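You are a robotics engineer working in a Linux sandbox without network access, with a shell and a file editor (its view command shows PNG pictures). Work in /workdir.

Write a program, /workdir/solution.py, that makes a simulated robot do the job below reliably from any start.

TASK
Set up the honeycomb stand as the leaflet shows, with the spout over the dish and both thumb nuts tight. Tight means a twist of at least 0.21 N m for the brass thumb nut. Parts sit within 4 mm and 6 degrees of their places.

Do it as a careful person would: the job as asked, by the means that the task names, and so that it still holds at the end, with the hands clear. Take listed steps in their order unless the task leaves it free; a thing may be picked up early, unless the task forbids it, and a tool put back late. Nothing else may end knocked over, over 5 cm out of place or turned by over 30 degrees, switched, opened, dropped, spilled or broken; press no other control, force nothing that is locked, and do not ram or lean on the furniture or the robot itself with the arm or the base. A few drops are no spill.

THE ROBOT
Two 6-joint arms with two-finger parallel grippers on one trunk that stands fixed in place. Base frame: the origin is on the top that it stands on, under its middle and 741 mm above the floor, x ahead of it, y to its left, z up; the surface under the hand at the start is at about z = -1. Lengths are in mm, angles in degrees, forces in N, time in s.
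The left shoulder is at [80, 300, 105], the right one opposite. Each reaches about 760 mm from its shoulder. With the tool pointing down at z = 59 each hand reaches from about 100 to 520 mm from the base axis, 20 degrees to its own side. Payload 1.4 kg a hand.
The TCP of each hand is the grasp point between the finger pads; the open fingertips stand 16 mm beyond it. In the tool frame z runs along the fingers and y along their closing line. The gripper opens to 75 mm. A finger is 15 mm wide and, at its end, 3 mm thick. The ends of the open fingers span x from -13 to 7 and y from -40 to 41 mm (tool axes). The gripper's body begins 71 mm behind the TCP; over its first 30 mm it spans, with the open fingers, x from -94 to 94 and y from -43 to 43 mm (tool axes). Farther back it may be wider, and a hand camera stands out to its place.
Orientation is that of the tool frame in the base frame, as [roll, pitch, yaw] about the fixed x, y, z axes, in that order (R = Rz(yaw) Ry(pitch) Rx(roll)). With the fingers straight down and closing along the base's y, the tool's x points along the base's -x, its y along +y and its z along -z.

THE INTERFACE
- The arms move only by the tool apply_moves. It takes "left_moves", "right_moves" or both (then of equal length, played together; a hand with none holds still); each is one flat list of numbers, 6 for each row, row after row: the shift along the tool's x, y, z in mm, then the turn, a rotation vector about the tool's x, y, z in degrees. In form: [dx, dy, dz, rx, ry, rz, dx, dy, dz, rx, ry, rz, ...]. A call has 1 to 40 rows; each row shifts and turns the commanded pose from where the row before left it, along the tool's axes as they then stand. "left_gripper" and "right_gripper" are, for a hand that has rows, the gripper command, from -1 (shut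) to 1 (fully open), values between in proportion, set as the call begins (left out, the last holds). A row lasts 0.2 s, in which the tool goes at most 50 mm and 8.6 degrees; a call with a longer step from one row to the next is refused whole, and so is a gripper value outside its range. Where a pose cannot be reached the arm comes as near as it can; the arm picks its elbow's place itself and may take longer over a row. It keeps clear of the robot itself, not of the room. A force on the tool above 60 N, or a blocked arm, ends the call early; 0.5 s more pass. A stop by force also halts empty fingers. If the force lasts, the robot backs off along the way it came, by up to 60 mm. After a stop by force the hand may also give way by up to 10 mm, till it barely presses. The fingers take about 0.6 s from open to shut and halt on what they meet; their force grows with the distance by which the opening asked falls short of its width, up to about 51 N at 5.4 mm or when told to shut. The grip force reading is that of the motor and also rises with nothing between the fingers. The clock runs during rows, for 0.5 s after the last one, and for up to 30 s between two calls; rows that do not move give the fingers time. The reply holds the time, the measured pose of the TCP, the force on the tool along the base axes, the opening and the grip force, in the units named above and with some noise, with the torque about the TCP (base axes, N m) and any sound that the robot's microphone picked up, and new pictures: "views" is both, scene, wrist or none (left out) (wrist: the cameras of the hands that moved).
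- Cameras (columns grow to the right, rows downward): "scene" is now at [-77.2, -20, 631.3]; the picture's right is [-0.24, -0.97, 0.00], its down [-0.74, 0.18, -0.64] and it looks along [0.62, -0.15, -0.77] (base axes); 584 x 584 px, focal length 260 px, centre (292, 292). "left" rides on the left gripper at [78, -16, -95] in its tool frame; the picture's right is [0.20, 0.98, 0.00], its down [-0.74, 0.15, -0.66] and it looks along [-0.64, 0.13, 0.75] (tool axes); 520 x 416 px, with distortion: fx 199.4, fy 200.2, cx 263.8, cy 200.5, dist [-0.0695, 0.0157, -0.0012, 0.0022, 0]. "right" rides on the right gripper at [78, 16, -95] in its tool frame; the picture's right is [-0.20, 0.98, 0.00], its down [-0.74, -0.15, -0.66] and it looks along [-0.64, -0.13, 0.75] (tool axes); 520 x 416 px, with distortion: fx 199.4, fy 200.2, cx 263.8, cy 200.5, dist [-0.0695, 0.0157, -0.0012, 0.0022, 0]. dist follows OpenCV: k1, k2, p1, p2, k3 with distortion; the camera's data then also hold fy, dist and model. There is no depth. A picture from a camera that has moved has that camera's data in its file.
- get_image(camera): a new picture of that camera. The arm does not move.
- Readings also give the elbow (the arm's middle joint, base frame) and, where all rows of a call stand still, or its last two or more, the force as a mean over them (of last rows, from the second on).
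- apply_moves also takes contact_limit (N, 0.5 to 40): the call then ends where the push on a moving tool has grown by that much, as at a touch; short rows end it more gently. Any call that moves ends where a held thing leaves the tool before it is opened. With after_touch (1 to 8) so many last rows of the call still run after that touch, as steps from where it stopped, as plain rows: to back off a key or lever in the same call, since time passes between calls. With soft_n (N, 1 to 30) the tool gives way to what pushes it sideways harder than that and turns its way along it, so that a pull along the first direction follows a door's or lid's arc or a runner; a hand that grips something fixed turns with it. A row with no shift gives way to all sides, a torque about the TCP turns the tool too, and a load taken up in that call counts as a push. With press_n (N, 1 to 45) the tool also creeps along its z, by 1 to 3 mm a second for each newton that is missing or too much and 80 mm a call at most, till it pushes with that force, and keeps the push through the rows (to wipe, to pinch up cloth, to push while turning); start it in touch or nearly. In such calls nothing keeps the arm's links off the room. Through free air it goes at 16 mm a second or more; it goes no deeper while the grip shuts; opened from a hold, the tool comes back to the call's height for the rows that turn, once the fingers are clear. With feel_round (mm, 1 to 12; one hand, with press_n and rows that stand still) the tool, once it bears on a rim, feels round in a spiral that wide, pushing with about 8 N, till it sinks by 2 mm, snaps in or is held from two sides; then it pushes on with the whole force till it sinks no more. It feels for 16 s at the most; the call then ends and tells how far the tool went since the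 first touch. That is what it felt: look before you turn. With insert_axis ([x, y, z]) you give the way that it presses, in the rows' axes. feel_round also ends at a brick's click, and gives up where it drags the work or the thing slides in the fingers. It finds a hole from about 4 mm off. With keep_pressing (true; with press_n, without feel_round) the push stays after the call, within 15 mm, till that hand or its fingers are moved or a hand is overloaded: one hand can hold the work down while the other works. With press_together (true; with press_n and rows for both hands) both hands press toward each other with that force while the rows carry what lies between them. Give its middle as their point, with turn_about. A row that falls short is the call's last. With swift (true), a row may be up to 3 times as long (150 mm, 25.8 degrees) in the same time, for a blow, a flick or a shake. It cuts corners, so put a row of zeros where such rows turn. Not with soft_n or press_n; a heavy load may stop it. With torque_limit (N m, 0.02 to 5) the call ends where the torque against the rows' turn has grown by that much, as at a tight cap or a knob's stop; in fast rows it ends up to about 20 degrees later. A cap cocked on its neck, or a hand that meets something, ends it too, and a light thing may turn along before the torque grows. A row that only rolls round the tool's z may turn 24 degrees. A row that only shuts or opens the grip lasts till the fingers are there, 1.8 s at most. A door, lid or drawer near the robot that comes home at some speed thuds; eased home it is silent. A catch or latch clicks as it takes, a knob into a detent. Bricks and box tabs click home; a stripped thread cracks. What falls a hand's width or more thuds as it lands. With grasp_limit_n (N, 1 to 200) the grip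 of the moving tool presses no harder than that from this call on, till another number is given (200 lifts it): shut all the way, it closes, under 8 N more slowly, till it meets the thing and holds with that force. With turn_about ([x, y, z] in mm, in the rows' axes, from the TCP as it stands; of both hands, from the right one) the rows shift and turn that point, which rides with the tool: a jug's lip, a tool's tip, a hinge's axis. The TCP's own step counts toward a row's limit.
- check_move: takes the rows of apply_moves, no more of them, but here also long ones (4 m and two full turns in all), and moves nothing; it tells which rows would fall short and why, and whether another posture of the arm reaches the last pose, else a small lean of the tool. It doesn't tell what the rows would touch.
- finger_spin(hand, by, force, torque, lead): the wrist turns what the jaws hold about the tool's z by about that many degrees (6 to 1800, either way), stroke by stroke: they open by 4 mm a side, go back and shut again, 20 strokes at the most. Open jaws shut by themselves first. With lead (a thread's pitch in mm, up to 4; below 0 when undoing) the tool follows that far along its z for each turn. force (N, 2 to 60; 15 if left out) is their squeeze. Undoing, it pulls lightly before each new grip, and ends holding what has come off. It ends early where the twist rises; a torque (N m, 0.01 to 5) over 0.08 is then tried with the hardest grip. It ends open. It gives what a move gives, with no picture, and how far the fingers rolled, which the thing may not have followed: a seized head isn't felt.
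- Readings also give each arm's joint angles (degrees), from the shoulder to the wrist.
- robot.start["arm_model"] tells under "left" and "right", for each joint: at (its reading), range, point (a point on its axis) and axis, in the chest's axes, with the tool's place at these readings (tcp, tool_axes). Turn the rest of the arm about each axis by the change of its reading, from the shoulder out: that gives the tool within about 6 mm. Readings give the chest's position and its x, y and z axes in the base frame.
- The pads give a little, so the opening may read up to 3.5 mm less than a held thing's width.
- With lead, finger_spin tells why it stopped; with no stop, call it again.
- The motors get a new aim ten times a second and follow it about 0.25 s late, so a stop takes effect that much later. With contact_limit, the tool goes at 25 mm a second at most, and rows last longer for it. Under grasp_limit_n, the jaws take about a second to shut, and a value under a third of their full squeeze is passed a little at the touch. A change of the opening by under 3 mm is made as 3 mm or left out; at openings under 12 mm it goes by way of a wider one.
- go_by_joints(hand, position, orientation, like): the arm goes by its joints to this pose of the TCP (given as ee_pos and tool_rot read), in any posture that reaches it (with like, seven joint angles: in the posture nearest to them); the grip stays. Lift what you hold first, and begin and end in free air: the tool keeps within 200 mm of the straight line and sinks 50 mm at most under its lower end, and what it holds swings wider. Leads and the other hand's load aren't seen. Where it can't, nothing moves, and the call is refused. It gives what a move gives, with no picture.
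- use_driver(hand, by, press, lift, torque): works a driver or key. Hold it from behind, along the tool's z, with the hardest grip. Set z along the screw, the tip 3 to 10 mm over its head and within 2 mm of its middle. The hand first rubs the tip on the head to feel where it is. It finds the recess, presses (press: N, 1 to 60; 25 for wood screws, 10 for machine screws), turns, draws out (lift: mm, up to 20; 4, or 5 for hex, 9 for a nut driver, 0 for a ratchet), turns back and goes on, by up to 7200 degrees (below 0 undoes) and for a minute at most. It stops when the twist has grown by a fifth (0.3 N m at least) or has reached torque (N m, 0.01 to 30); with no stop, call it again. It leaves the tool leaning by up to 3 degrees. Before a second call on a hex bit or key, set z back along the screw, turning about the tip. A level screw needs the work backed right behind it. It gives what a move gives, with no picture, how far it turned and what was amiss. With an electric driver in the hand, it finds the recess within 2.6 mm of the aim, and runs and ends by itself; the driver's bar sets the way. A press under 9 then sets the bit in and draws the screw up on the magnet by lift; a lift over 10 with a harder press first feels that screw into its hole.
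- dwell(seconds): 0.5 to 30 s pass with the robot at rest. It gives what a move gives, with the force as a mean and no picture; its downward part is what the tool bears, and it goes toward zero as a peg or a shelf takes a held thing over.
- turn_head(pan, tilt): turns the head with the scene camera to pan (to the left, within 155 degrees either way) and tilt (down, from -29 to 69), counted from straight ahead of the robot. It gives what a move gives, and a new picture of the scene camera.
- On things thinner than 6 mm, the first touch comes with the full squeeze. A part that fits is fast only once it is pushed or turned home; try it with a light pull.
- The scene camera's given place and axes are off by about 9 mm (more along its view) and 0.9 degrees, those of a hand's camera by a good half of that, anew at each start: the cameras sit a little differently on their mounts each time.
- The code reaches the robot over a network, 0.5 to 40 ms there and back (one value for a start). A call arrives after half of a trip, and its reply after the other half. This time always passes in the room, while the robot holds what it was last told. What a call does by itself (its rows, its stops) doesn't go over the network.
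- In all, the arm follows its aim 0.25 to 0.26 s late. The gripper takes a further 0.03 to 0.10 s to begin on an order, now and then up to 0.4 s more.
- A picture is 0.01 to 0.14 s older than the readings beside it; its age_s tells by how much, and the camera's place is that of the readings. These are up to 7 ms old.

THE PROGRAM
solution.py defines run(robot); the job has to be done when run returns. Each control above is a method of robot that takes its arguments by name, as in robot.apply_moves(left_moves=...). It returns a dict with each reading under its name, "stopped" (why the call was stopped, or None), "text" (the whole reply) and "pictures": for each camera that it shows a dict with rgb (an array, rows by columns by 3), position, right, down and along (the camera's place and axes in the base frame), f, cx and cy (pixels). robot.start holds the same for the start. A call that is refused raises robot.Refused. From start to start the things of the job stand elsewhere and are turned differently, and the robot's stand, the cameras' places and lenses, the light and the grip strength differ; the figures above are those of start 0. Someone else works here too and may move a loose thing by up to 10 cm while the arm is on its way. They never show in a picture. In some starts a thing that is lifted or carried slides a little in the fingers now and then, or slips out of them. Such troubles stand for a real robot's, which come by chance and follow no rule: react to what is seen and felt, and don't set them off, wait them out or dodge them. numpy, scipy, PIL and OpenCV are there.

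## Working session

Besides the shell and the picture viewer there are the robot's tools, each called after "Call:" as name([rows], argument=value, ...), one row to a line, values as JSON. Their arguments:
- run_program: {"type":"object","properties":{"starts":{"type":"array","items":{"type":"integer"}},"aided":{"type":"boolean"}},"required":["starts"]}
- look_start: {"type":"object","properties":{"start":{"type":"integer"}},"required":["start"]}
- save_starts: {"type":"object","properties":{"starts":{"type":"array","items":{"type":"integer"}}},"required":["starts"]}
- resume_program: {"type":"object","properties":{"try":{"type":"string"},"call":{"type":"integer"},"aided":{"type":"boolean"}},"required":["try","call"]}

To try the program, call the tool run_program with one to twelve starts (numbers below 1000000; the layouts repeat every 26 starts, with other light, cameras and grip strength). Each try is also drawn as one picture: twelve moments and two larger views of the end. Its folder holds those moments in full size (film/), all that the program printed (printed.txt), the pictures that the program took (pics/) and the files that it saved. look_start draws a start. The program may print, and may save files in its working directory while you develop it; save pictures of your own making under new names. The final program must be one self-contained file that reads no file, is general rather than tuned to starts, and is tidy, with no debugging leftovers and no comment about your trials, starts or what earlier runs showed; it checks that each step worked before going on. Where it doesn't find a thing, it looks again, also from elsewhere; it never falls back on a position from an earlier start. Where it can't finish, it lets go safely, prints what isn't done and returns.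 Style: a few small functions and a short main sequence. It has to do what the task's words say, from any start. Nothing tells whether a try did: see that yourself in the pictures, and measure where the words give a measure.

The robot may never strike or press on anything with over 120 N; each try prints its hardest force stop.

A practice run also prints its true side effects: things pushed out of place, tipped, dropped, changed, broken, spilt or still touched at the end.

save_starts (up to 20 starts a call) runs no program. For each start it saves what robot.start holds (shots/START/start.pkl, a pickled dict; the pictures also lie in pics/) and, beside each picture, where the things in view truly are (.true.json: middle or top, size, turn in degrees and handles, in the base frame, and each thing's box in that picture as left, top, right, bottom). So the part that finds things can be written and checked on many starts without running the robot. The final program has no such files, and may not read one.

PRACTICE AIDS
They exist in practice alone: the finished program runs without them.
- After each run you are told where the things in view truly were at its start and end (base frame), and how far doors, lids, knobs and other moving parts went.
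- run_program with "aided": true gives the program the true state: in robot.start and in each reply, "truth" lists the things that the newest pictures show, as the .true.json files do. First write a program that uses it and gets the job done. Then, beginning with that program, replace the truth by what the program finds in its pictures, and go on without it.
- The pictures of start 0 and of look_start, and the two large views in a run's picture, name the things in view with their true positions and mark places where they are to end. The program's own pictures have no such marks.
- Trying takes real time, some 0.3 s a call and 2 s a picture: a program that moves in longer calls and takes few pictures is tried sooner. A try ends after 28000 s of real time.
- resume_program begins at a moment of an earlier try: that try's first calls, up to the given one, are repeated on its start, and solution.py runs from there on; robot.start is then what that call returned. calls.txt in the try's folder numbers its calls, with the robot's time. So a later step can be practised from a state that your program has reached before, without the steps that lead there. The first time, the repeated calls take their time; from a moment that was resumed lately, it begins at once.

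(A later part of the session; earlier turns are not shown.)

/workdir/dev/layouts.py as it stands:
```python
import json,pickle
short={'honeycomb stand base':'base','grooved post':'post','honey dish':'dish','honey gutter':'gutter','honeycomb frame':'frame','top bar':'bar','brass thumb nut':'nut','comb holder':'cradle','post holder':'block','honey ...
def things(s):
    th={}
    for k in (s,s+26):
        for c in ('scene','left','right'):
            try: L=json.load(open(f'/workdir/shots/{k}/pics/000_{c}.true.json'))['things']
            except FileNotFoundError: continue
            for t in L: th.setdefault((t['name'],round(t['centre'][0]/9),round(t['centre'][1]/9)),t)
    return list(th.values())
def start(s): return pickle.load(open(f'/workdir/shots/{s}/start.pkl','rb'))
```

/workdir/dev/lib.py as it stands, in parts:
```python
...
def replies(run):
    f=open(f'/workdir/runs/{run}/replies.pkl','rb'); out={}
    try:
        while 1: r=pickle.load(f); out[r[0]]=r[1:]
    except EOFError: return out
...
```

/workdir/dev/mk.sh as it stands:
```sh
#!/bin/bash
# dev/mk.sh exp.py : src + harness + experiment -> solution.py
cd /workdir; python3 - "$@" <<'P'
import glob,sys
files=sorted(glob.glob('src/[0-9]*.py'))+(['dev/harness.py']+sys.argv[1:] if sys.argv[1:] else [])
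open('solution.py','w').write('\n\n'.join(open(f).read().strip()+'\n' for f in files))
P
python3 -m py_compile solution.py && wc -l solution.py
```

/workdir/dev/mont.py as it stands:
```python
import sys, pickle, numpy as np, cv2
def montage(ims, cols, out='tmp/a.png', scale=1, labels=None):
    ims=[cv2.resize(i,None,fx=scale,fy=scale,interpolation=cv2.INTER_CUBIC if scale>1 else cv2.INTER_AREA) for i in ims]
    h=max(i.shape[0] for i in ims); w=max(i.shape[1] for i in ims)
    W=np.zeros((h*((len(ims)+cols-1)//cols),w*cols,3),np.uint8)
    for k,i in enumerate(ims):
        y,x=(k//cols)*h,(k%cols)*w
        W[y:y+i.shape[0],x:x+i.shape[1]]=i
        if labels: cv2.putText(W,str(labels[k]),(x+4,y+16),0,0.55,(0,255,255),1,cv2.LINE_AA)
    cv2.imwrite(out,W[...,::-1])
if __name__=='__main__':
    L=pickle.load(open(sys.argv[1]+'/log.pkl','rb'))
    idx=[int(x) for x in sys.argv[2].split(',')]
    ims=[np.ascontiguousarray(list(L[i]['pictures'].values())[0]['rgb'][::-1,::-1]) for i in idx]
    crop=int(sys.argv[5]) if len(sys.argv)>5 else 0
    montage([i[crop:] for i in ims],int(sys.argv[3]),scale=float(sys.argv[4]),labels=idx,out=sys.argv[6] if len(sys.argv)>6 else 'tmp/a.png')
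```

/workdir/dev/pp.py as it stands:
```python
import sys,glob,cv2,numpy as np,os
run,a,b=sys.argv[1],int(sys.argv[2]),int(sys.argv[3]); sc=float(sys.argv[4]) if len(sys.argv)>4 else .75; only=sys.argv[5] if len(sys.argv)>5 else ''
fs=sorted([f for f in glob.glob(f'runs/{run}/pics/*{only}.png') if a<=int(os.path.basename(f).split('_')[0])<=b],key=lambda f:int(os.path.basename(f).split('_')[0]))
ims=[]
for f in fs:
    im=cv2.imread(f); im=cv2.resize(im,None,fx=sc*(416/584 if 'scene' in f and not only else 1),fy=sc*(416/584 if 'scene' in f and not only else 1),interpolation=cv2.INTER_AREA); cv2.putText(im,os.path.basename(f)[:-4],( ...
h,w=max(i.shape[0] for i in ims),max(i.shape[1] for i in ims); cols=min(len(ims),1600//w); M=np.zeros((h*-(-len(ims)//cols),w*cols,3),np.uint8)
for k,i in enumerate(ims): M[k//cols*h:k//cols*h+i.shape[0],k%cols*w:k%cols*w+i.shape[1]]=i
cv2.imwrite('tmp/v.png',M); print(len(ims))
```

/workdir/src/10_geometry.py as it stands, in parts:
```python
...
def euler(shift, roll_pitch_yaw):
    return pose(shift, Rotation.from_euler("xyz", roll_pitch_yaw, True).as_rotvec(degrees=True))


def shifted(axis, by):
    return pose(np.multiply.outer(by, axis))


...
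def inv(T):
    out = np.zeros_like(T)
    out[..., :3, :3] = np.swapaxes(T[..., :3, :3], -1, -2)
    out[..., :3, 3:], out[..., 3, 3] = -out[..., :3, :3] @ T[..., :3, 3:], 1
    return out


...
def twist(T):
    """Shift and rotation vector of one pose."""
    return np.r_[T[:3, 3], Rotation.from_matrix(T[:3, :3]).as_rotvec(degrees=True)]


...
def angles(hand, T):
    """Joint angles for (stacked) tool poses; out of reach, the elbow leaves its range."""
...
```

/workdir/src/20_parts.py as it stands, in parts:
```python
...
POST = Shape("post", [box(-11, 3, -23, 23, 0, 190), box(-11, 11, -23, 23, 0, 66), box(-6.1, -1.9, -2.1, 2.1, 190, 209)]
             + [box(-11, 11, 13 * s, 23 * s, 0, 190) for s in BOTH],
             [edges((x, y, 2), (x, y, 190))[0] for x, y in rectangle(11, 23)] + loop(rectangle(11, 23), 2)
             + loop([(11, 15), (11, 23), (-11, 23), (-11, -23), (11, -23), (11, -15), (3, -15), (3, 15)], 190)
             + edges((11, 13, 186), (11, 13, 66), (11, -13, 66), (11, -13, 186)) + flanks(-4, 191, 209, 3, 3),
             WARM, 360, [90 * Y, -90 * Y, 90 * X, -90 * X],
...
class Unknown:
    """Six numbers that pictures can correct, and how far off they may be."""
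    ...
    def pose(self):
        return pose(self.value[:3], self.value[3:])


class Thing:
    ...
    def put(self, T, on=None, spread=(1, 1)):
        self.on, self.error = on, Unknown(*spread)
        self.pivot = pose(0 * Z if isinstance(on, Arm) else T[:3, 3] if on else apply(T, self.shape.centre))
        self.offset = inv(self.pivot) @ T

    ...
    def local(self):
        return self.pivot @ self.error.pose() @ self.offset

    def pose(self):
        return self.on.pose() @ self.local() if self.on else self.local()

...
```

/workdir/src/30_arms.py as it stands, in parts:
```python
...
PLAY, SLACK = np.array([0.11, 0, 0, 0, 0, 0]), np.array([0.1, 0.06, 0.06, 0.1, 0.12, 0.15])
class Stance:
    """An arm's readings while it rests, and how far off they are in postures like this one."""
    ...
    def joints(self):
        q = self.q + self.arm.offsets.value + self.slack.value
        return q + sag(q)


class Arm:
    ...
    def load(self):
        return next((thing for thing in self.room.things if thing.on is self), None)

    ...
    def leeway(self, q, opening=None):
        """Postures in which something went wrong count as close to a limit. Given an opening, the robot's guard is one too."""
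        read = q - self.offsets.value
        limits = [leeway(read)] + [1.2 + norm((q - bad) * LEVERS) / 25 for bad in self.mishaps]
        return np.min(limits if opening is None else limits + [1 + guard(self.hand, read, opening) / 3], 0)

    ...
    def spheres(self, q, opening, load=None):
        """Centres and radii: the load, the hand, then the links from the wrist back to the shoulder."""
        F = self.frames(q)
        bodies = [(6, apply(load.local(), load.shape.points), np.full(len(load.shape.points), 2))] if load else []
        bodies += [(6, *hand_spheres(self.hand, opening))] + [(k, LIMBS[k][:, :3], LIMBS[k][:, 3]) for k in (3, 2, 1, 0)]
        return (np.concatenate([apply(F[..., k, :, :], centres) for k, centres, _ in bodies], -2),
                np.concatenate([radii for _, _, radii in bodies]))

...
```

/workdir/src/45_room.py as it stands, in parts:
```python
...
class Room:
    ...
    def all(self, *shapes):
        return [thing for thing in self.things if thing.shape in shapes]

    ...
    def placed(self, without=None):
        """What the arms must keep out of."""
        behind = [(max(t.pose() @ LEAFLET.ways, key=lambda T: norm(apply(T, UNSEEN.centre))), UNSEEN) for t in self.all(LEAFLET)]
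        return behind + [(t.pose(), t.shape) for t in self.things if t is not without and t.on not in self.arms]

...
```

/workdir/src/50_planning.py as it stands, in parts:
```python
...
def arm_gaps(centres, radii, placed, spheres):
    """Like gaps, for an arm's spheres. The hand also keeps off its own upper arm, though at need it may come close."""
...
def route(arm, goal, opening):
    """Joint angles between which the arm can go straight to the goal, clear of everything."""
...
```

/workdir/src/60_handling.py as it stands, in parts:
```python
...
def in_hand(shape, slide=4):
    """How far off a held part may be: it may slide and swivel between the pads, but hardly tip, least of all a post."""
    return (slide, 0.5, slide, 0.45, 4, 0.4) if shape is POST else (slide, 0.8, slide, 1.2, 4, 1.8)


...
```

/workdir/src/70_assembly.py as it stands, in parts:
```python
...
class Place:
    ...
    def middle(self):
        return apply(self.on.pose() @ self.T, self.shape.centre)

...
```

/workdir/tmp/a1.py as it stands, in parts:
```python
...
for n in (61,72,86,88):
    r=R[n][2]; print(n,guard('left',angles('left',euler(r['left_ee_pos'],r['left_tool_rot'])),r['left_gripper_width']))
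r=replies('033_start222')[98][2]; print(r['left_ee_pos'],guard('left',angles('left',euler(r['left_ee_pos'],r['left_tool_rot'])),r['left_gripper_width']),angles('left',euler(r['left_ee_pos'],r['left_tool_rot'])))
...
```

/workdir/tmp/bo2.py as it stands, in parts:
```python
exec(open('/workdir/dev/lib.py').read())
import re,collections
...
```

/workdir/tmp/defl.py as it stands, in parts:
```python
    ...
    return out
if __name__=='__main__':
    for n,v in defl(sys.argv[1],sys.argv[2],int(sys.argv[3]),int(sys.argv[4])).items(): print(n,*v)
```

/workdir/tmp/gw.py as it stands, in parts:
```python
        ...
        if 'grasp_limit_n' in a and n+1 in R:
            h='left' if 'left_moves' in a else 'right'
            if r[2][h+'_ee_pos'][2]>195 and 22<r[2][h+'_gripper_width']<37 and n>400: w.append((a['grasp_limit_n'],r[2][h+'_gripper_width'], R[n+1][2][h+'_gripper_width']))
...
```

```bash
cd /workdir; for r in 424 422; do echo == $r; grep -v -e '^ ' -e Traceback runs/060_start$r/out.txt | sed 's/ [0-9]*s [0-9]*r\]/]/' | tail -22 | cut -c1-150; ls runs/060_start$r | grep -e route -e ck_ | tr '\n' ' '; done; ls runs/059_start424/pics | grep json | tail -3; for f in $(ls runs/059_start424/pics | grep json | tail -2); do cat runs/059_start424/pics/$f | cut -c1-150; echo; done; python dev/pp.py 059_start424 120 140 0.76
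```

```text
== 424
[95]  conf post 1 [0.8] [2.0 0.2 -0.0] 0.5
[102]  conf post 1 [1.0] [0.6 0.4 -3.0] 0.5
[102]  took  left 21.3 [0.2 -14.4 172.5]
[107]  conf post 2 [1.1] [-0.4 -0.1 0.5] 0.0
[117]  conf post 1 [1.2] [-1.2 0.5 2.7] 0.4
[117]  took  right 21.3 [-0.5 15.8 89.2]
[127]  conf base 4 [1.1] [1.4 0.1 -0.0] 0.0
[127]  conf post 4 [1.1] [0.2 -0.1 0.7] 1.2
[128]  settled [0.4 0.3 25.7] [109.6 28.4 138.0]y-180t1
[133]  conf base 2 [1.4] [-1.0 1.4 -0.0] 0.1
[133]  conf post 2 [1.0] [-1.3 -0.1 0.1] 0.9
[133]  IN [0.4 1.3 3.0] [109.6 28.4 114.0]y-180t1 
[137]  insp 2 1.1 [-0.0 2.1 3.5 0.3 0.1 -2.1] [109.8 29.4 113.0]y-180t0
[137] checkpoint post
[144]  conf post 2 [0.1] [0.0 0.0 0.0] 0.0
[144] PRINT post: the post is not where it was
<run_path>.Trouble: the post is not where it was

During handling of the above exception, another exception occurred:

KeyError: 'enough'

ck_137.pkl ck_55.pkl ck_87.pkl == 422
[93]  conf post 2 [1.3] [0.6 0.6 0.0] 0.7
[93]  top 2 [1.0 49.0]
[93]  top 2 [0.2 46.0]
[96]  conf post 1 [1.3] [-0.6 -1.1 0.0] 0.2
[103]  conf post 1 [1.2] [-0.1 -0.5 1.0] 0.5
[103]  took  left 45.8 [-1.5 0.1 177.9]
[108]  conf post 2 [1.2] [0.0 0.2 0.3] 0.3
[118]  conf post 1 [0.7] [2.2 0.6 -2.0] 0.9
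[118]  took  right 21.6 [0.4 2.9 53.9]
[120] TEXT heard: thud
[123]  conf post 2 [0.8] [31.5 -2.4 9.1] 0.9
[133]  conf post 1 [1.1] [-1.3 0.1 3.4] 2.0
[133]  took  left 21.4 [-0.1 15.9 132.0]
[143]  conf base 4 [1.0] [0.9 -0.1 0.0] 0.1
[143]  conf post 4 [0.9] [41.5 -2.1 42.9] 3.2
[143] PRINT post: it slid in the fingers
<run_path>.Trouble: it slid in the fingers

During handling of the above exception, another exception occurred:

KeyError: 'enough'

ck_55.pkl ck_87.pkl 118_left.json
122_left.json
129_left.json
{"position": [199.9, 393.8, 250.7], "right": [0.7132, 0.6679, 0.2126], "down": [0.6984, -0.7029, -0.1348], "along": [0.0593, 0.2446, -0.9678], "f": 19

{"position": [187.3, 416.0, 264.4], "right": [0.7213, 0.6634, 0.199], "down": [0.6917, -0.705, -0.1569], "along": [0.0361, 0.2509, -0.9674], "f": 199.

2
```

View /workdir/tmp/v.png

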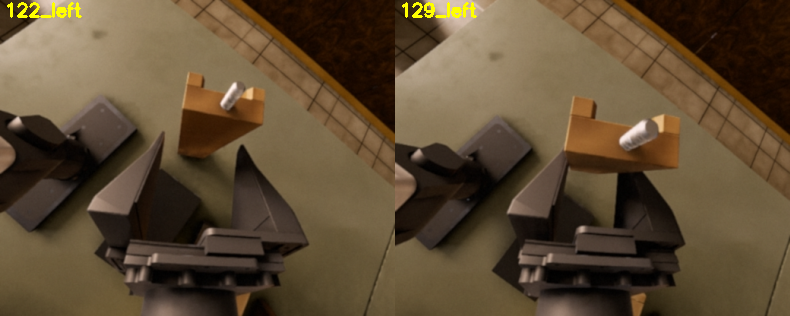

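```bash
cd /workdir && cat > tmp/st.py <<'E'
exec(open('/workdir/dev/lib.py').read())
import json
def stuck():
    room=pickle.load(open('runs/060_start424/ck_87.pkl','rb'))['room']; arm=room.arms[0]
    j=json.load(open('runs/059_start424/pics/129_left.json')); C=pose(j['position']); C[:3,:3]=Rotation.from_matrix(np.c_[j['right'],j['down'],j['along']]).as_matrix()
    R=replies('060_start424'); f=sorted(glob.glob('runs/060_start424/pics/*_left.json'))[0]; j0=json.load(open(sorted(glob.glob('runs/060_start424/pics/*_left.json'))[1]))
    r=[r for n,r in R.items() if r[1].get('views') and 'left_moves' in r[1]][0][2]
    C0=pose(j0['position']); C0[:3,:3]=Rotation.from_matrix(np.c_[j0['right'],j0['down'],j0['along']]).as_matrix()
    M=inv(euler(r['left_ee_pos'],r['left_tool_rot']))@C0
    arm.slack=Unknown(*SLACK); arm.stance=Stance(arm,angles('left',C@inv(M))); arm.goal=arm.stance.joints(); arm.opening=45.8
    o=arm.other; o.goal=o.berth; o.stance=Stance(o,o.berth-o.offsets.value)
    p=min(room.all(POST),key=lambda t:t.middle()[0]); p.put(inv(arm.pose())@shifted(Z,34)@p.pose(),arm,in_hand(POST))
    return room,arm,p
if __name__=='__main__':
    room,arm,p=stuck(); print(arm.goal,twist(inv(p.local())),arm.leeway(arm.goal),arm.leeway(arm.goal,45.8))
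    g=arm_gaps(*arm.spheres(arm.goal[None],45.8,p),room.placed(),[])[0]; print(len(p.shape.points),len(g),[(k,round(g[k],1)) for k in np.argsort(g)[:8]])
    for k in range(6):
        for s in (1,-1):
            q=arm.goal+np.outer([1,2,4,8,16],np.eye(6)[k]*s); print(k,s,arm.leeway(q,45.8),arm_gaps(*arm.spheres(q,45.8,p),room.placed(),[]).min(1))
    for _ in range(3):
        t=time.time()
        try: print(len(route(arm,arm.berth,45.8)),time.time()-t)
        except NoWay: print('no',time.time()-t)
    R=replies('060_start424')
    for n,r in R.items():
        if n>87 and 'truth' in r[2] and r[1].get('views'): print(n,[(np.round(t['centre']).tolist(),t['tilt']) for t in r[2]['truth'] if 'grooved' in t['name'] and t['centre'][0]>440])
E
python tmp/st.py
```

```text
[ 4.9   0.75 33.92 87.31 42.19 48.92] [   1.86   -1.49  119.43 -161.87   -0.4   -76.53] 2.225770748211602 2.225770748211602
98 193 [(np.int64(125), np.float64(-2.8)), (np.int64(124), np.float64(-2.7)), (np.int64(123), np.float64(-2.5)), (np.int64(144), np.float64(-2.4)), (np.int64(143), np.float64(-2.3)), (np.int64(142), np.float64(-2.3)), (np.int64(30), np.float64(-2.0)), (np.int64(12), np.float64(-2.0))]
0 1 [2.23 2.23 2.23 2.23 2.23] [ -2.16  -2.    -2.83  -5.59 -11.33]
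0 -1 [2.23 2.23 2.23 2.23 2.23] [-3.49 -4.38 -4.43 -3.    4.76]
1 1 [2.23 2.23 2.23 2.23 2.23] [ -3.55  -4.14  -5.45  -5.86 -26.31]
1 -1 [2.23 2.23 2.23 2.23 2.23] [-2.02 -2.   -2.93 -7.15 -6.  ]
2 1 [2.23 2.23 2.23 2.23 2.23] [ -3.1   -5.9   -7.34  -8.71 -11.57]
2 -1 [2.23 2.23 2.23 2.23 2.23] [-5.86 -5.86 -5.86 -4.43  2.73]
3 1 [  1.23   0.23  -1.77  -5.77 -13.77] [-2.   -3.89 -6.78 -7.87 -7.  ]
3 -1 [ 3.23  4.23  6.23 10.23 18.23] [-4.69 -5.86 -5.86 -4.71 -3.  ]
4 1 [2.23 2.23 2.23 2.23 2.23] [-4.58 -6.3  -7.29 -7.29 -6.34]
4 -1 [2.23 2.23 2.23 2.23 2.23] [-2.   -3.62 -5.86 -5.86 -4.1 ]
5 1 [2.23 2.23 2.23 2.23 2.23] [-3.63 -4.42 -6.01 -7.29 -7.29]
5 -1 [2.23 2.23 2.23 2.23 2.23] [-2.02 -2.   -2.99 -5.86 -7.29]
no 10.71518325805664
no 13.654473543167114
no 14.820095539093018
90 [([469.0, 311.0, 95.0], 0)]
92 [([469.0, 311.0, 95.0], 0)]
95 [([469.0, 311.0, 95.0], 0)]
102 [([469.0, 311.0, 95.0], 0)]
107 [([472.0, 334.0, 2.0], 90)]
117 [([472.0, 334.0, 2.0], 90)]
121 [([472.0, 334.0, 2.0], 90)]
123 [([472.0, 334.0, 2.0], 90)]
125 [([472.0, 334.0, 2.0], 90)]
127 [([472.0, 334.0, 2.0], 90)]
133 [([472.0, 334.0, 2.0], 90)]
137 [([472.0, 334.0, 2.0], 90)]
141 [([472.0, 334.0, 2.0], 90)]
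144 [([472.0, 334.0, 2.0], 90)]
```

```bash
cd /workdir && dev/mk.sh && cmp solution.py bak/final_16.py && echo same; wc -l solution.py src/*.py; cat src/60_handling.py
```

```text
1885 solution.py
same
  1885 solution.py
   205 src/10_geometry.py
   166 src/20_parts.py
   172 src/30_arms.py
   355 src/40_vision.py
   129 src/45_room.py
   235 src/50_planning.py
   238 src/60_handling.py
   373 src/70_assembly.py
  3758 total
# ---------------------------------------------------------------- handling

def in_hand(shape, slide=4):
    """How far off a held part may be: it may slide and swivel between the pads, but hardly tip, least of all a post."""
    return (slide, 0.5, slide, 0.45, 4, 0.4) if shape is POST else (slide, 0.8, slide, 1.2, 4, 1.8)


def travel(arm, goal, opening=None):
    """Moves the arm through free air, and sets the fingers on the way."""
    ways = [route(arm, goal, max(opening or 0, arm.opening)) for _ in range(3 if arm.load else 1)]
    way = min(ways, key=lambda w: norm(np.diff(w, axis=0) * LEVERS).sum())
    path = np.vstack([ramp(a, b, 28 if arm.load else 40) for a, b in zip(way, way[1:])])
    path += np.outer(np.linspace(1, 0, len(path)), arm.trim)
    arm.trim, arm.slack = np.zeros(6), Unknown(*2.5 * SLACK)
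    if opening:
        arm.play(path[:len(path) // 2 + 1])
        path = path[len(path) // 2:]
    arm.play(path, opening)
    if arm.load:
        arm.weigh()


def park(arm):
    if not np.allclose(arm.goal, arm.berth):
        travel(arm, arm.berth)


def watch(arm, points, views=(), avoid=()):
    """Takes a picture of the points from close by, and from another side than the given views."""
    room, target, q = arm.room, points.mean(0), RNG.uniform(*RANGE.T, (80000, 6))
    C = np.vstack([arm.frames(part)[:, 6] @ MOUNT[arm.hand] for part in np.split(q, 20)])
    ahead, away, far = C[:, :3, 2], unit(C[:, :3, 3] - target), norm(C[:, :3, 3] - target)
    merit = (arm.leeway(q) > 4) * (norm(ahead + away) < 0.55) * (far > 110 + 0.6 * norm(points - target).max())
    merit = merit * np.clip(0.4 + 2 * away[:, 2], 0, 1) / (far + 0.04 * norm((q - arm.goal) * LEVERS))
    for view in views:
        merit *= 0.15 + norm(np.cross(away, unit(view.chain()[0][:3, 3] - target)))
    best = np.argsort(-merit)[:np.count_nonzero(merit)]
    if len(best):
        others = [arm.other.body(load=arm.other.load), *avoid]
        best = best[arm_gaps(*arm.spheres(q[best], arm.opening), room.placed(), others).min(1) > 28][:50]
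    solids, spheres = [(t.pose(), t.shape) for t in room.things], np.c_[arm.other.spheres(arm.other.goal, arm.other.opening)]
    for k in best:
        sight = points - C[k, :3, 3]
        reach = free_length(C[k, :3, 3], unit(sight), solids, np.vstack([spheres, np.c_[arm.spheres(q[k], arm.opening)] + (0, 0, 0, 4)]))
        merit[k] *= np.mean((reach > norm(sight) - 1) & (unit(sight) @ ahead[k] > 0.7))
    for k in best[np.argsort(-merit[best])[:3]]:
        with contextlib.suppress(NoWay):
            travel(arm, q[k])
            return room.look(arm)
    return []


def grip(arm, width, force=200, spare=4):
    arm.send([arm.aim], 0, grasp_limit_n=force)
    if arm.opening > width + 0.5:
        arm.send([arm.aim] * 2)
    if not max(width - 6, EMPTY) < arm.opening < width + spare:
        raise Trouble("the fingers did not get hold of it")


def release(arm, by=14):
    """Takes the strain out of the arm where it stands, and opens the fingers."""
    with contextlib.suppress(Trouble):
        arm.send(np.linspace(arm.aim, arm.read, 3)[1:])
    arm.goal, arm.trim = arm.stance.joints(), -arm.slack.value
    if arm.load:
        arm.load.put(arm.load.pose())
    arm.send([arm.aim], arm.opening + by)


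def back_off(arm):
    """Draws the fingers back, and up too if the hand would else brush against something."""
    shares, ways = np.linspace(0, 1, 6), []
    for rise in (0, 12, 24):
        path = arm.solve(shifted(Z, rise * shares) @ arm.pose() @ shifted(Z, -BACK * 2 / 3 * shares))
        path = path[np.minimum.accumulate(arm.leeway(path)) > min(arm.leeway(path[0]), 0) - 3]
        gap = np.minimum(arm_gaps(*arm.spheres(path, arm.opening), arm.room.placed(), []), 6)
        ways.append(((gap - gap[0]).min() + 2 * len(path) - rise / 6, path))
    arm.play(*best_of(ways))


def sweep(arm, tools):
    """The room that an arm and its load will need at some tool poses."""
    return [arm.body(q, 75, arm.load) for q in arm.solve(np.array(tools))]


def take(arm, thing, G, width, skew=np.eye(4)):
    """Takes a thing from where it lies or from the other hand. Met askew, it squares up as it is lifted."""
    room, giver, opening = arm.room, thing.on, min(width + 24, 75)
    backs = arm.solve(thing.pose() @ G @ skew @ shifted(Z, np.linspace(-BACK, -BACK / 2, 6)))
    travel(arm, backs[np.minimum(arm.leeway(backs, opening), 2).argmax()], opening)
    room.confirm(room.look(*room.arms) if giver else room.look(arm), thing if giver else lying(thing, 3, 3))
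    for back in (22, 8, 0):
        arm.anchor()
        arm.glide(thing.pose() @ G @ skew @ shifted(Z, -back))
    thing.missing = not giver
    grip(arm, width, spare=4 + abs(twist(skew)[3]))
    thing.put(inv(G), arm, in_hand(thing.shape))
    thing.missing = False
    held = shifted(Z, 0 if giver else headroom(room, thing)) @ arm.pose()
    arm.glide(held, 6)
    if giver:
        release(giver)
        back_off(giver)
    arm.weigh()
    arm.glide(held, 6)
    with contextlib.suppress(Trouble):
        room.confirm(room.look(arm), thing)


def put_down(thing, T):
    arm, room = thing.on, thing.on.room
    tools = shifted(Z, (LIFT, 0)) @ T @ inv(thing.local())
    travel(arm, arm.solve(tools[0]))
    views = room.look(arm)
    room.refit(views + watch(arm.other, apply(thing.pose(), thing.shape.points), views, sweep(arm, tools)), thing)
    for height in (15, 5, -4):
        arm.anchor()
        arm.glide(shifted(Z, height) @ T @ inv(thing.local()), 4)
    release(arm)
    thing.put(thing.shape.settled(T))
    back_off(arm)
    room.confirm(room.look(*room.arms), lying(thing, 4, 4))


def fingerholds(arm, thing, spots, avoid, pulls=(0 * Z,)):
    """Tool poses that set the fingertips on spots of a thing, and how far they keep from all else and from the given spheres."""
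    leans, turns = RNG.uniform(-1, 1, spots.shape) * (50, 50, 0), RNG.uniform(0, 360, len(spots))
    tools = pose(spots, leans) @ turned(Z, turns) @ pose(16 * Z, 180 * X)
    tools, spare = tools[arm.leeway(arm.solve(tools)) > 5], 25
    for shift, opening, touched in [(LIFT * Z, arm.opening, None)] + [(pull, 12, thing) for pull in pulls]:
        q = arm.solve(pose(shift) @ tools)
        gap = arm_gaps(*arm.spheres(q, opening), arm.room.placed(touched), [np.vstack(avoid) + (0, 0, 0, 20)])
        spare = np.minimum(spare, gap.min(1) * (arm.leeway(q, opening) > 4))
    return tools, spare


def draw_out(room, thing):
    """Sets the shut fingertips on a low thing, and draws it a little way into the open and toward the middle of the table."""
    points, placed = apply(thing.pose(), thing.shape.points), room.placed(thing)
    pulls = np.linspace(0, 45 * turned(Z, np.arange(0, 360, 15))[:, :3, 0], 4, axis=1)
    way = points + pulls[:, 1:, None] + 8 * Z
    free, roomy = (gaps(way + rise * Z, np.zeros(len(points)), placed, POLE).min(2) for rise in (0, 50))
    pull = pulls[np.argmax(20 * np.minimum(free.min(1), 4) + roomy[:, -1] - norm(thing.middle() + pulls[:, -1] - 330 * X) / 8)]
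    spots, holds = np.tile((*thing.middle()[:2], points[:, 2].max()), (4000, 1)), []
    for arm in room.arms:
        travel(arm, arm.berth, 2)
        tools, spare = fingerholds(arm, thing, spots, [arm.other.body(arm.other.berth)], pull)
        holds += [(min(gap, 12) - 5 * T[2, 2], arm, pose(-thing.middle()) @ T) for T, gap in zip(tools, spare) if gap > 3]
    if holds:
        arm, T = best_of(holds)
        travel(arm, arm.solve(pose(thing.middle() + LIFT * Z) @ T))
        room.confirm(room.look(arm), lying(thing, 3, 3))
        thing.missing = True
        for height in (15, 5):
            arm.anchor()
            arm.glide(pose(thing.middle() + height * Z) @ T, 5)
        for shift, push in ((pull[0], 3), (pull[-1], 3), (pull[-1] + LIFT * Z, 0)):
            arm.glide(pose(thing.middle() + shift) @ T, 3, push=push)


def plan(room, thing, goals, between):
    """A chain of grasps to one of the goals. Failing that, it tries more waystations, a farther berth, and a skewed grasp."""
    for parking, skews in ((room.parking, SQUARE), (room.parking, SQUARE), (FAR_BACK, SQUARE), (FAR_BACK, SKEWED)):
        room.parking = parking
        with contextlib.suppress(NoWay):
            return Plan(room, thing, goals, between).chain(skews)
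        between += waystations(room, thing) + waystations(room, thing)
    return []


def bring(room, thing, goals):
    """Gets the thing into a hand that can take it to one of the goals, and gives that goal."""
    if not goals:
        raise NoWay("no room to put it down")
    between = waystations(room, thing)
    for _ in range(8):
        chain = plan(room, thing, goals, between)
        if not chain:
            if not thing.on and thing.middle()[2] < 50:
                draw_out(room, thing)
            raise NoWay("no way to grasp it and bring it there")
        (start, arm, G, width), (station, taker, H, breadth), *_ = chain
        park(arm.other)
        if thing.on is not arm:
            thing.put(start.T)
            take(arm, thing, G, width, start.skew)
        elif station in goals:
            return station
        elif station.kind == "table":
            put_down(thing, station.T)
        else:
            travel(arm, arm.solve(station.T @ G))
            take(taker, thing, H, breadth)
    raise Trouble("it does not come to lie right in the fingers")


def let_go(arm, margin):
    """Puts down what the hand carries, or else opens it and backs it off from whatever it is close to."""
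    room, thing = arm.room, arm.load
    centres, radii = arm.spheres(np.array([arm.goal] * 2), np.array([arm.opening, 75]))
    if thing:
        spots = [Station("table", shifted(Z, drop) @ T, LIFT, drop / 2)
                 for T, drop in zip(free_spots(room, thing, margin), 15 * (0, 0, 8, 20))]
        put_down(thing, bring(room, thing, spots).T)
    elif arm_gaps(centres, radii, room.placed(), [arm.other.body(load=arm.other.load)]).min() < 15:
        release(arm)
        back_off(arm)


def withdraw(room, keep=False, margin=35):
    """Frees the hands and parks the arms, but for one that may keep what it carries."""
    for arm in room.arms:
        if arm.load and arm.opening < EMPTY:
            arm.load.missing = True
            arm.load.put(NOWHERE)
    keep = keep and not any(thing.missing for thing in room.things)
    arms = [arm for arm in room.arms if not arm.load] + [arm for arm in room.arms if arm.load and not keep]
    for arm in arms:
        with contextlib.suppress(Trouble):
            let_go(arm, margin)
    for arm in 3 * arms:
        with contextlib.suppress(Trouble):
            park(arm)


def persist(room, step, part):
    """Carries out a step, starting afresh after each mishap."""
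    room.parking = PARKED
    for attempt in range(14):
        try:
            room.find_missing()
            return step(room, part)
        except Trouble as trouble:
            print(f"{part.shape.name}: {trouble}")
            room.busy.mishaps.append(room.busy.goal)
            withdraw(room, keep=attempt % 2 == 0)
    raise Trouble("too many mishaps")
```

```bash
cd /workdir && cat src/50_planning.py; cat tmp/st.py
```

```text
# ---------------------------------------------------------------- planning

BACK, LIFT = 45, 35
SQUARE, SKEWED = [np.eye(4)], [pose(aside * Y, slant * X) for aside in (-6, 0, 6) for slant in (-28, -14, 0, 14, 28)]


def gaps(centres, radii, placed, spheres):
    """How far spheres are from the table, placed shapes and other spheres, up to 50."""
    points, gap = centres.reshape(-1, 3), np.minimum(centres[..., 2], radii + 50).ravel()
    groups = np.array_split(spheres, len(spheres) // 16 + 1)
    middles = [apply(T, shape.centre) for T, shape in placed] + [group[:, :3].mean(0) for group in groups]
    apart = cdist(middles, points)
    for (T, shape), far in zip(placed, apart):
        near = np.flatnonzero(far - shape.radius < gap)
        if len(near):
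            gap[near] = np.minimum(gap[near], box_gaps(points[near], T @ shape.solids, shape.halves))
    for group, middle, far in zip(groups, middles[len(placed):], apart[len(placed):]):
        near = np.flatnonzero(far - (norm(group[:, :3] - middle) + group[:, 3]).max() < gap)
        gap[near] = np.minimum(gap[near], (cdist(group[:, :3], points[near]) - group[:, 3:]).min(0))
    return gap.reshape(centres.shape[:-1]) - radii


def arm_gaps(centres, radii, placed, spheres):
    """Like gaps, for an arm's spheres. The hand also keeps off its own upper arm, though at need it may come close."""
    gap = gaps(centres, radii, placed, np.vstack([POLE + (0, 0, 0, 14), *spheres]))
    hand = slice(-sum(map(len, LIMBS.values())))
    for k in range(-len(LIMBS[1]) - 2, 0):
        apart = norm(centres[:, hand] - centres[:, k, None]) - radii[hand] - radii[k]
        gap[:, hand] = np.minimum(gap[:, hand], np.maximum(apart - 8, 0.3 * apart + 5))
    return gap[:, :-1]


def route(arm, goal, opening):
    """Joint angles between which the arm can go straight to the goal, clear of everything."""
    placed, others, ends = arm.room.placed(), [arm.other.body(load=arm.other.load)], np.array([arm.goal, goal])

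    def clearance(q):
        return arm_gaps(*arm.spheres(q, opening, arm.load), placed, others)

    def farthest(a, b):
        """How far the way from a to b is free. Near its two ends, the route may be as tight as they are."""
        steps = np.linspace(a, b, int(norm((b - a) * LEVERS) / 12) + 2)[1:]
        for q in np.array_split(steps, len(steps) // 12 + 1):
            needed = (tight + (margin / 80) ** 2 * np.maximum(cdist(q * LEVERS, ends * LEVERS) + 4 * margin - 120, 0)[..., None]).min(1)
            free = (clearance(q) > np.minimum(needed, margin)).all(1) & (arm.leeway(q, opening) > spare)
            if not free.all():
                return np.vstack([a, q])[free.argmin()]
            a = q[-1]
        return b

    def grow(tree, target):
        way = tree[norm(([way[-1] for way in tree] - target) * LEVERS).argmin()]
        tree.append(way + [farthest(way[-1], target)])
        return tree[-1][-1]

    def shorten(way):
        nodes, short = [q for a, b in zip(way, way[1:]) for q in np.linspace(a, b, 4)[1:]], way[:1]
        while nodes:
            k = next((k for k in reversed(range(len(nodes))) if farthest(short[-1], nodes[k]) is nodes[k]), 0)
            nodes, short = nodes[k + 1:], short + [nodes[k]]
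        return short

    tight, spare = np.minimum(clearance(ends), 0.8 * clearance(ends)) - 1, min(2, *arm.leeway(ends, opening)) - 0.1
    trees, margin = ([[ends[0]]], [[goal]]), 30
    for attempt in range(3000):
        spread = RNG.uniform(5, 70) * RNG.normal((0, -0.4, -0.3, 0, 0, 0), 4 / LEVERS)
        target = ends[0] + np.clip(RNG.uniform(-0.4, 1.4), 0, 1) * (goal - ends[0]) + spread
        if attempt % 6 in (1, 2):
            target = arm.solve(shifted(Z, RNG.uniform(0, 10) ** 2) @ arm.frames(ends[attempt % 2])[6] @ shifted(Z, -RNG.uniform(0, 11) ** 2))
        node = grow(trees[attempt % 2], np.clip(target, *(RANGE.T + arm.offsets.value + [[2], [-2]])) if attempt else goal)
        if grow(trees[1 - attempt % 2], node) is node:
            return shorten(shorten(trees[1][-1] + trees[0][-1][-2::-1])[::-1])
        margin = max(0.9988 * margin, 7)
    raise NoWay("no free path")


@functools.cache
def grasps(shape):
    """Tool poses in a part's frame that leave the hand clear of it, their widths, and what speaks against them."""
    found = []
    for (centre, across, width), flip, shallow in itertools.product(shape.pinches, BOTH, (0, 1)):
        turn = Rotation.align_vectors([flip * np.array(across)], [Y])[0].as_rotvec(degrees=True)
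        G = pose(centre, turn) @ turned(Y, np.arange(0, 360, 5 if shape is NUT else 10)) @ shifted(Z, -10 * shallow)
        for hand in SIDE:
            centres, radii = hand_spheres(hand, width + 10)
            gap = box_gaps(apply(G, centres).reshape(-1, 3), shape.solids, shape.halves).reshape(len(G), len(radii)) - radii
            G = G[(gap > np.where(centres[:, 2] < -65, 8, 0)).all(1)]
        found += [(T, width, 0.6 * shallow) for T in G]
    return [np.array(column) for column in zip(*found)]


class Station:
    """A pose in which a part is taken or let go, the poses it is held in beside that, and the cost of using it."""

    def __init__(self, kind, T, lift, cost=0, passed=(), skew=np.eye(4)):
        self.kind, self.T, self.cost, self.skew = kind, T, cost, skew
        self.grace = 1.5 if kind == "start" else 0.5  # what was planned for a later grip must still pass when it is due
        self.held = np.array([*shifted(Z, np.linspace(0, lift, int(lift / 30) + 1 + (lift > 0))) @ T, *passed])


def headroom(room, thing):
    """How far a thing has to be lifted to come free."""
    heights = np.arange(LIFT, 170, 15)
    points = apply(shifted(Z, heights) @ thing.pose(), thing.shape.points)
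    return heights[(gaps(points, np.zeros(points.shape[1]), room.placed(thing), POLE).min(1) > 12).argmax()]


def free_spots(room, thing, margin=35):
    """Poses in which a thing can stand on the known part of the table, clear of the other things. Tight ones come last."""
    shape, placed = thing.shape, room.placed(thing)
    spots = RNG.dirichlet(np.full(len(room.ground), 0.12), 8000) @ room.ground
    poses = pose(spots, np.outer(RNG.uniform(0, 360, len(spots)), Z)) @ shape.rests[0]
    around = apply(poses, shape.points[::3]) * (1, 1, 0) + 60 * Z
    raised = [(shifted(Z, 54) @ T, other) for T, other in placed]
    clear = gaps(around, np.zeros(around.shape[1]), raised, POLE).min(1)
    return poses[np.argsort(-np.minimum(clear, 35), kind="stable")[:min(np.sum(clear > margin), 150)]]


def waystations(room, thing):
    """Spots on the table for a new grip, and poses in the air for a hand-over. A nut is stood on its rim instead."""
    shape, spots = thing.shape, free_spots(room, thing)
    stations = [Station("table", T, LIFT, 3 + shape.centre[2] / 12) for T in spots]
    if shape is NUT:
        return stations + [Station("table", shape.grounded(T @ turned(X, tip)), LIFT, 6 + abs(tip - 93) / 6)
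                           for T in spots for tip in (80, 90, 105)]
    turns = np.vstack([Rotation.random(170, RNG).as_rotvec(degrees=True), np.outer(RNG.uniform(0, 360, 80), Z)])
    aloft = pose(RNG.uniform((220, -130, 150), (480, 130, 430), (250, 3)), turns) @ pose(-shape.centre)
    return stations + [Station("air", T, 0, 3 + 200 / shape.radius) for T in aloft]


class Plan:
    """Finds the cheapest chain of grasps that takes a part to one of its goals."""

    def __init__(self, room, thing, goals, between):
        self.room, self.thing, self.goals, self.between = room, thing, goals, between
        self.G, self.widths, self.flaws = grasps(thing.shape)
        if thing.on in room.arms:
            self.G = np.vstack([self.G, [inv(thing.local())]])
            self.widths, self.flaws = np.r_[self.widths, thing.on.opening], np.r_[self.flaws, 0]
        self.costs, self.checked = {}, set()
        self.hands = [hand_spheres(hand, np.minimum(self.widths + 24, 75)) for hand in SIDE]
        marks = apply(self.G, [(0, 0, 0), (-40, 0, -60), (-44, 0, -130), (80, 0, -105)])
        sizes = (20, 58, 50, 40)
        apart = np.min([np.float32(cdist(marks[:, i], marks[:, j])) - sizes[i] - sizes[j] for i in range(4) for j in range(4)], 0)
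        apart[-1] += 15 * (thing.on in room.arms)
        self.clash = apart < 0

    def rough(self, station):
        """Cost of each arm and grasp at a station, judged by reach, height and balance alone."""
        if station not in self.costs:
            tools, shape = station.T @ self.G @ station.skew, self.thing.shape
            spare, worry = np.stack([(arm.leeway(q), arm.worry(q)) for arm in self.room.arms for q in [arm.solve(tools)]], 1)
            low = tools[:, 2, 3] + [((centres @ tools[:, 2, :3, None])[..., 0] - radii).min(1) for centres, radii in self.hands]
            torque = shape.weight * norm((tools[:, :3, 3] - apply(station.T, shape.centre))[:, :2])
            possible = (spare > 2 - station.grace) & (low > 0.5 - station.grace)
            self.costs[station] = np.where(possible, worry + (torque / 100) ** 2 + self.flaws, np.inf)
        return self.costs[station]

    def postures(self, station, a, g):
        """An arm's leeway, its spheres and the gaps they should keep, while it uses grasps at a station."""
        arm, G = self.room.arms[a], self.G[g][:, None] @ station.skew
        tools = np.concatenate([station.held @ G, station.T @ G @ shifted(Z, [-BACK / 3, -BACK * 2 / 3])], 1)
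        opening = np.minimum(self.widths[g] + (12 if station.kind == "goal" else 24), 75)
        q = arm.solve(tools)
        centres, radii = arm.spheres(q.reshape(-1, 6), opening.repeat(q.shape[1]))
        wanted = 1.5 + 0.07 * np.maximum(norm(centres - tools[..., :3, 3].reshape(-1, 1, 3)) - 20, 0)
        return arm.leeway(q, opening[:, None]).min(1), centres, radii, wanted

    def check(self, station, a, g, partner=()):
        """Adds what the way in and out and the surroundings cost, and gives the sum of that."""
        g = [k for k in g if (station, a, k, *partner) not in self.checked]
        if not g:
            return 0
        self.checked.update((station, a, k, *partner) for k in g)
        spare, centres, radii, wanted = self.postures(station, a, g)
        other = self.room.arms[1 - a]
        others = [other.body(other.berth, 75)]
        others += [other.body(other.solve(station.T @ self.G[h]), min(self.widths[h] + 24, 75)) for h in partner]
        gap = arm_gaps(centres, radii, self.room.placed(self.thing), others)
        clear = ((gap + station.grace) / wanted[:, :-1]).reshape(len(g), -1).min(1)
        extra = np.where((spare > 0) & (clear > 0), 5 * np.exp(-np.abs(spare) / 2) + 8 * np.exp(-2.5 * np.abs(clear)), np.inf)
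        self.costs[station][a, g] += extra
        return extra.sum()

    def exact(self, station):
        for a, costs in enumerate(self.rough(station)):
            self.check(station, a, np.flatnonzero(costs < np.inf))
        return self.costs[station]

    def extend(self, value, chains):
        """Allows one more change of grip. Gives, for each arm and grasp, the cost still to come and its chain."""
        better, longer = value.copy(), dict(chains)
        for station in self.between:
            costs = self.rough(station)
            onward = costs + value + station.cost
            for a in (0, 1):
                b = 1 - a if station.kind == "air" else onward.min(1).argmin()
                old, new = np.flatnonzero(costs[a] + onward[b].min() < better[a]), np.flatnonzero(onward[b] < np.inf)
                if len(old):
                    totals = np.where(self.clash[old][:, new] & (station.kind == "air"), np.inf, costs[a, old, None] + onward[b, new])
                    for g, total, h in zip(old, totals.min(1), new[totals.argmin(1)]):
                        if total < better[a, g]:
                            better[a, g], longer[a, g] = total, [(station, b, h)] + chains[b, h]
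        return better, longer

    def chain(self, skews):
        """The stations in turn, each with the arm and the grasp that hold the part from there on."""
        thing, lift = self.thing, headroom(self.room, self.thing)
        ways = thing.shape.ways if thing.shape in (NUT, FRAME) else SQUARE
        starts = [Station("start", thing.pose() @ way, lift, norm(twist(skew)) / 4, skew=skew) for way in ways for skew in skews]
        if thing.on in self.room.arms:
            firsts = np.full((1, 2, len(self.G)), np.inf)
            firsts[0, self.room.arms.index(thing.on), -1] = 0
        else:
            firsts = np.array([self.exact(start) + start.cost for start in starts])
        first, last = firsts.min(0), np.array([self.exact(goal) + goal.cost for goal in self.goals])
        direct = {(a, g): [(self.goals[k], a, g)] for (a, g), k in np.ndenumerate(last.argmin(0))}
        best, total = None, np.inf
        for patience in np.linspace(1.5, 20, 200):
            value, chains = last.min(0), direct
            for changes in (1, 2, 3):
                if (first + value).min() > first.min() + last.min() + 4 * changes:
                    value, chains = self.extend(value, chains)
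            a, g = np.unravel_index((first + value).argmin(), value.shape)
            cost, chain = (first + value)[a, g], [(starts[firsts[:, a, g].argmin()], a, g)] + chains[a, g]
            if total <= cost + patience:
                break
            for (_, a, g), (station, b, h) in zip(chain, chain[1:-1]):
                cost += self.check(station, a, [g], (h,) * (station.kind == "air"))
                cost += self.check(station, b, [h], (g,) * (station.kind == "air"))
            if cost < total:
                best, total = chain, cost
        if not best:
            raise NoWay("no way to grasp it and bring it there")
        return [(station, self.room.arms[a], self.G[g], self.widths[g]) for station, a, g in best]
exec(open('/workdir/dev/lib.py').read())
import json
def stuck():
    room=pickle.load(open('runs/060_start424/ck_87.pkl','rb'))['room']; arm=room.arms[0]
    j=json.load(open('runs/059_start424/pics/129_left.json')); C=pose(j['position']); C[:3,:3]=Rotation.from_matrix(np.c_[j['right'],j['down'],j['along']]).as_matrix()
    R=replies('060_start424'); f=sorted(glob.glob('runs/060_start424/pics/*_left.json'))[0]; j0=json.load(open(sorted(glob.glob('runs/060_start424/pics/*_left.json'))[1]))
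    r=[r for n,r in R.items() if r[1].get('views') and 'left_moves' in r[1]][0][2]
    C0=pose(j0['position']); C0[:3,:3]=Rotation.from_matrix(np.c_[j0['right'],j0['down'],j0['along']]).as_matrix()
    M=inv(euler(r['left_ee_pos'],r['left_tool_rot']))@C0
    arm.slack=Unknown(*SLACK); arm.stance=Stance(arm,angles('left',C@inv(M))); arm.goal=arm.stance.joints(); arm.opening=45.8
    o=arm.other; o.goal=o.berth; o.stance=Stance(o,o.berth-o.offsets.value)
    p=min(room.all(POST),key=lambda t:t.middle()[0]); p.put(inv(arm.pose())@shifted(Z,34)@p.pose(),arm,in_hand(POST))
    return room,arm,p
if __name__=='__main__':
    room,arm,p=stuck(); print(arm.goal,twist(inv(p.local())),arm.leeway(arm.goal),arm.leeway(arm.goal,45.8))
    g=arm_gaps(*arm.spheres(arm.goal[None],45.8,p),room.placed(),[])[0]; print(len(p.shape.points),len(g),[(k,round(g[k],1)) for k in np.argsort(g)[:8]])
    for k in range(6):
        for s in (1,-1):
            q=arm.goal+np.outer([1,2,4,8,16],np.eye(6)[k]*s); print(k,s,arm.leeway(q,45.8),arm_gaps(*arm.spheres(q,45.8,p),room.placed(),[]).min(1))
    for _ in range(3):
        t=time.time()
        try: print(len(route(arm,arm.berth,45.8)),time.time()-t)
        except NoWay: print('no',time.time()-t)
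    R=replies('060_start424')
    for n,r in R.items():
        if n>87 and 'truth' in r[2] and r[1].get('views'): print(n,[(np.round(t['centre']).tolist(),t['tilt']) for t in r[2]['truth'] if 'grooved' in t['name'] and t['centre'][0]>440])
```

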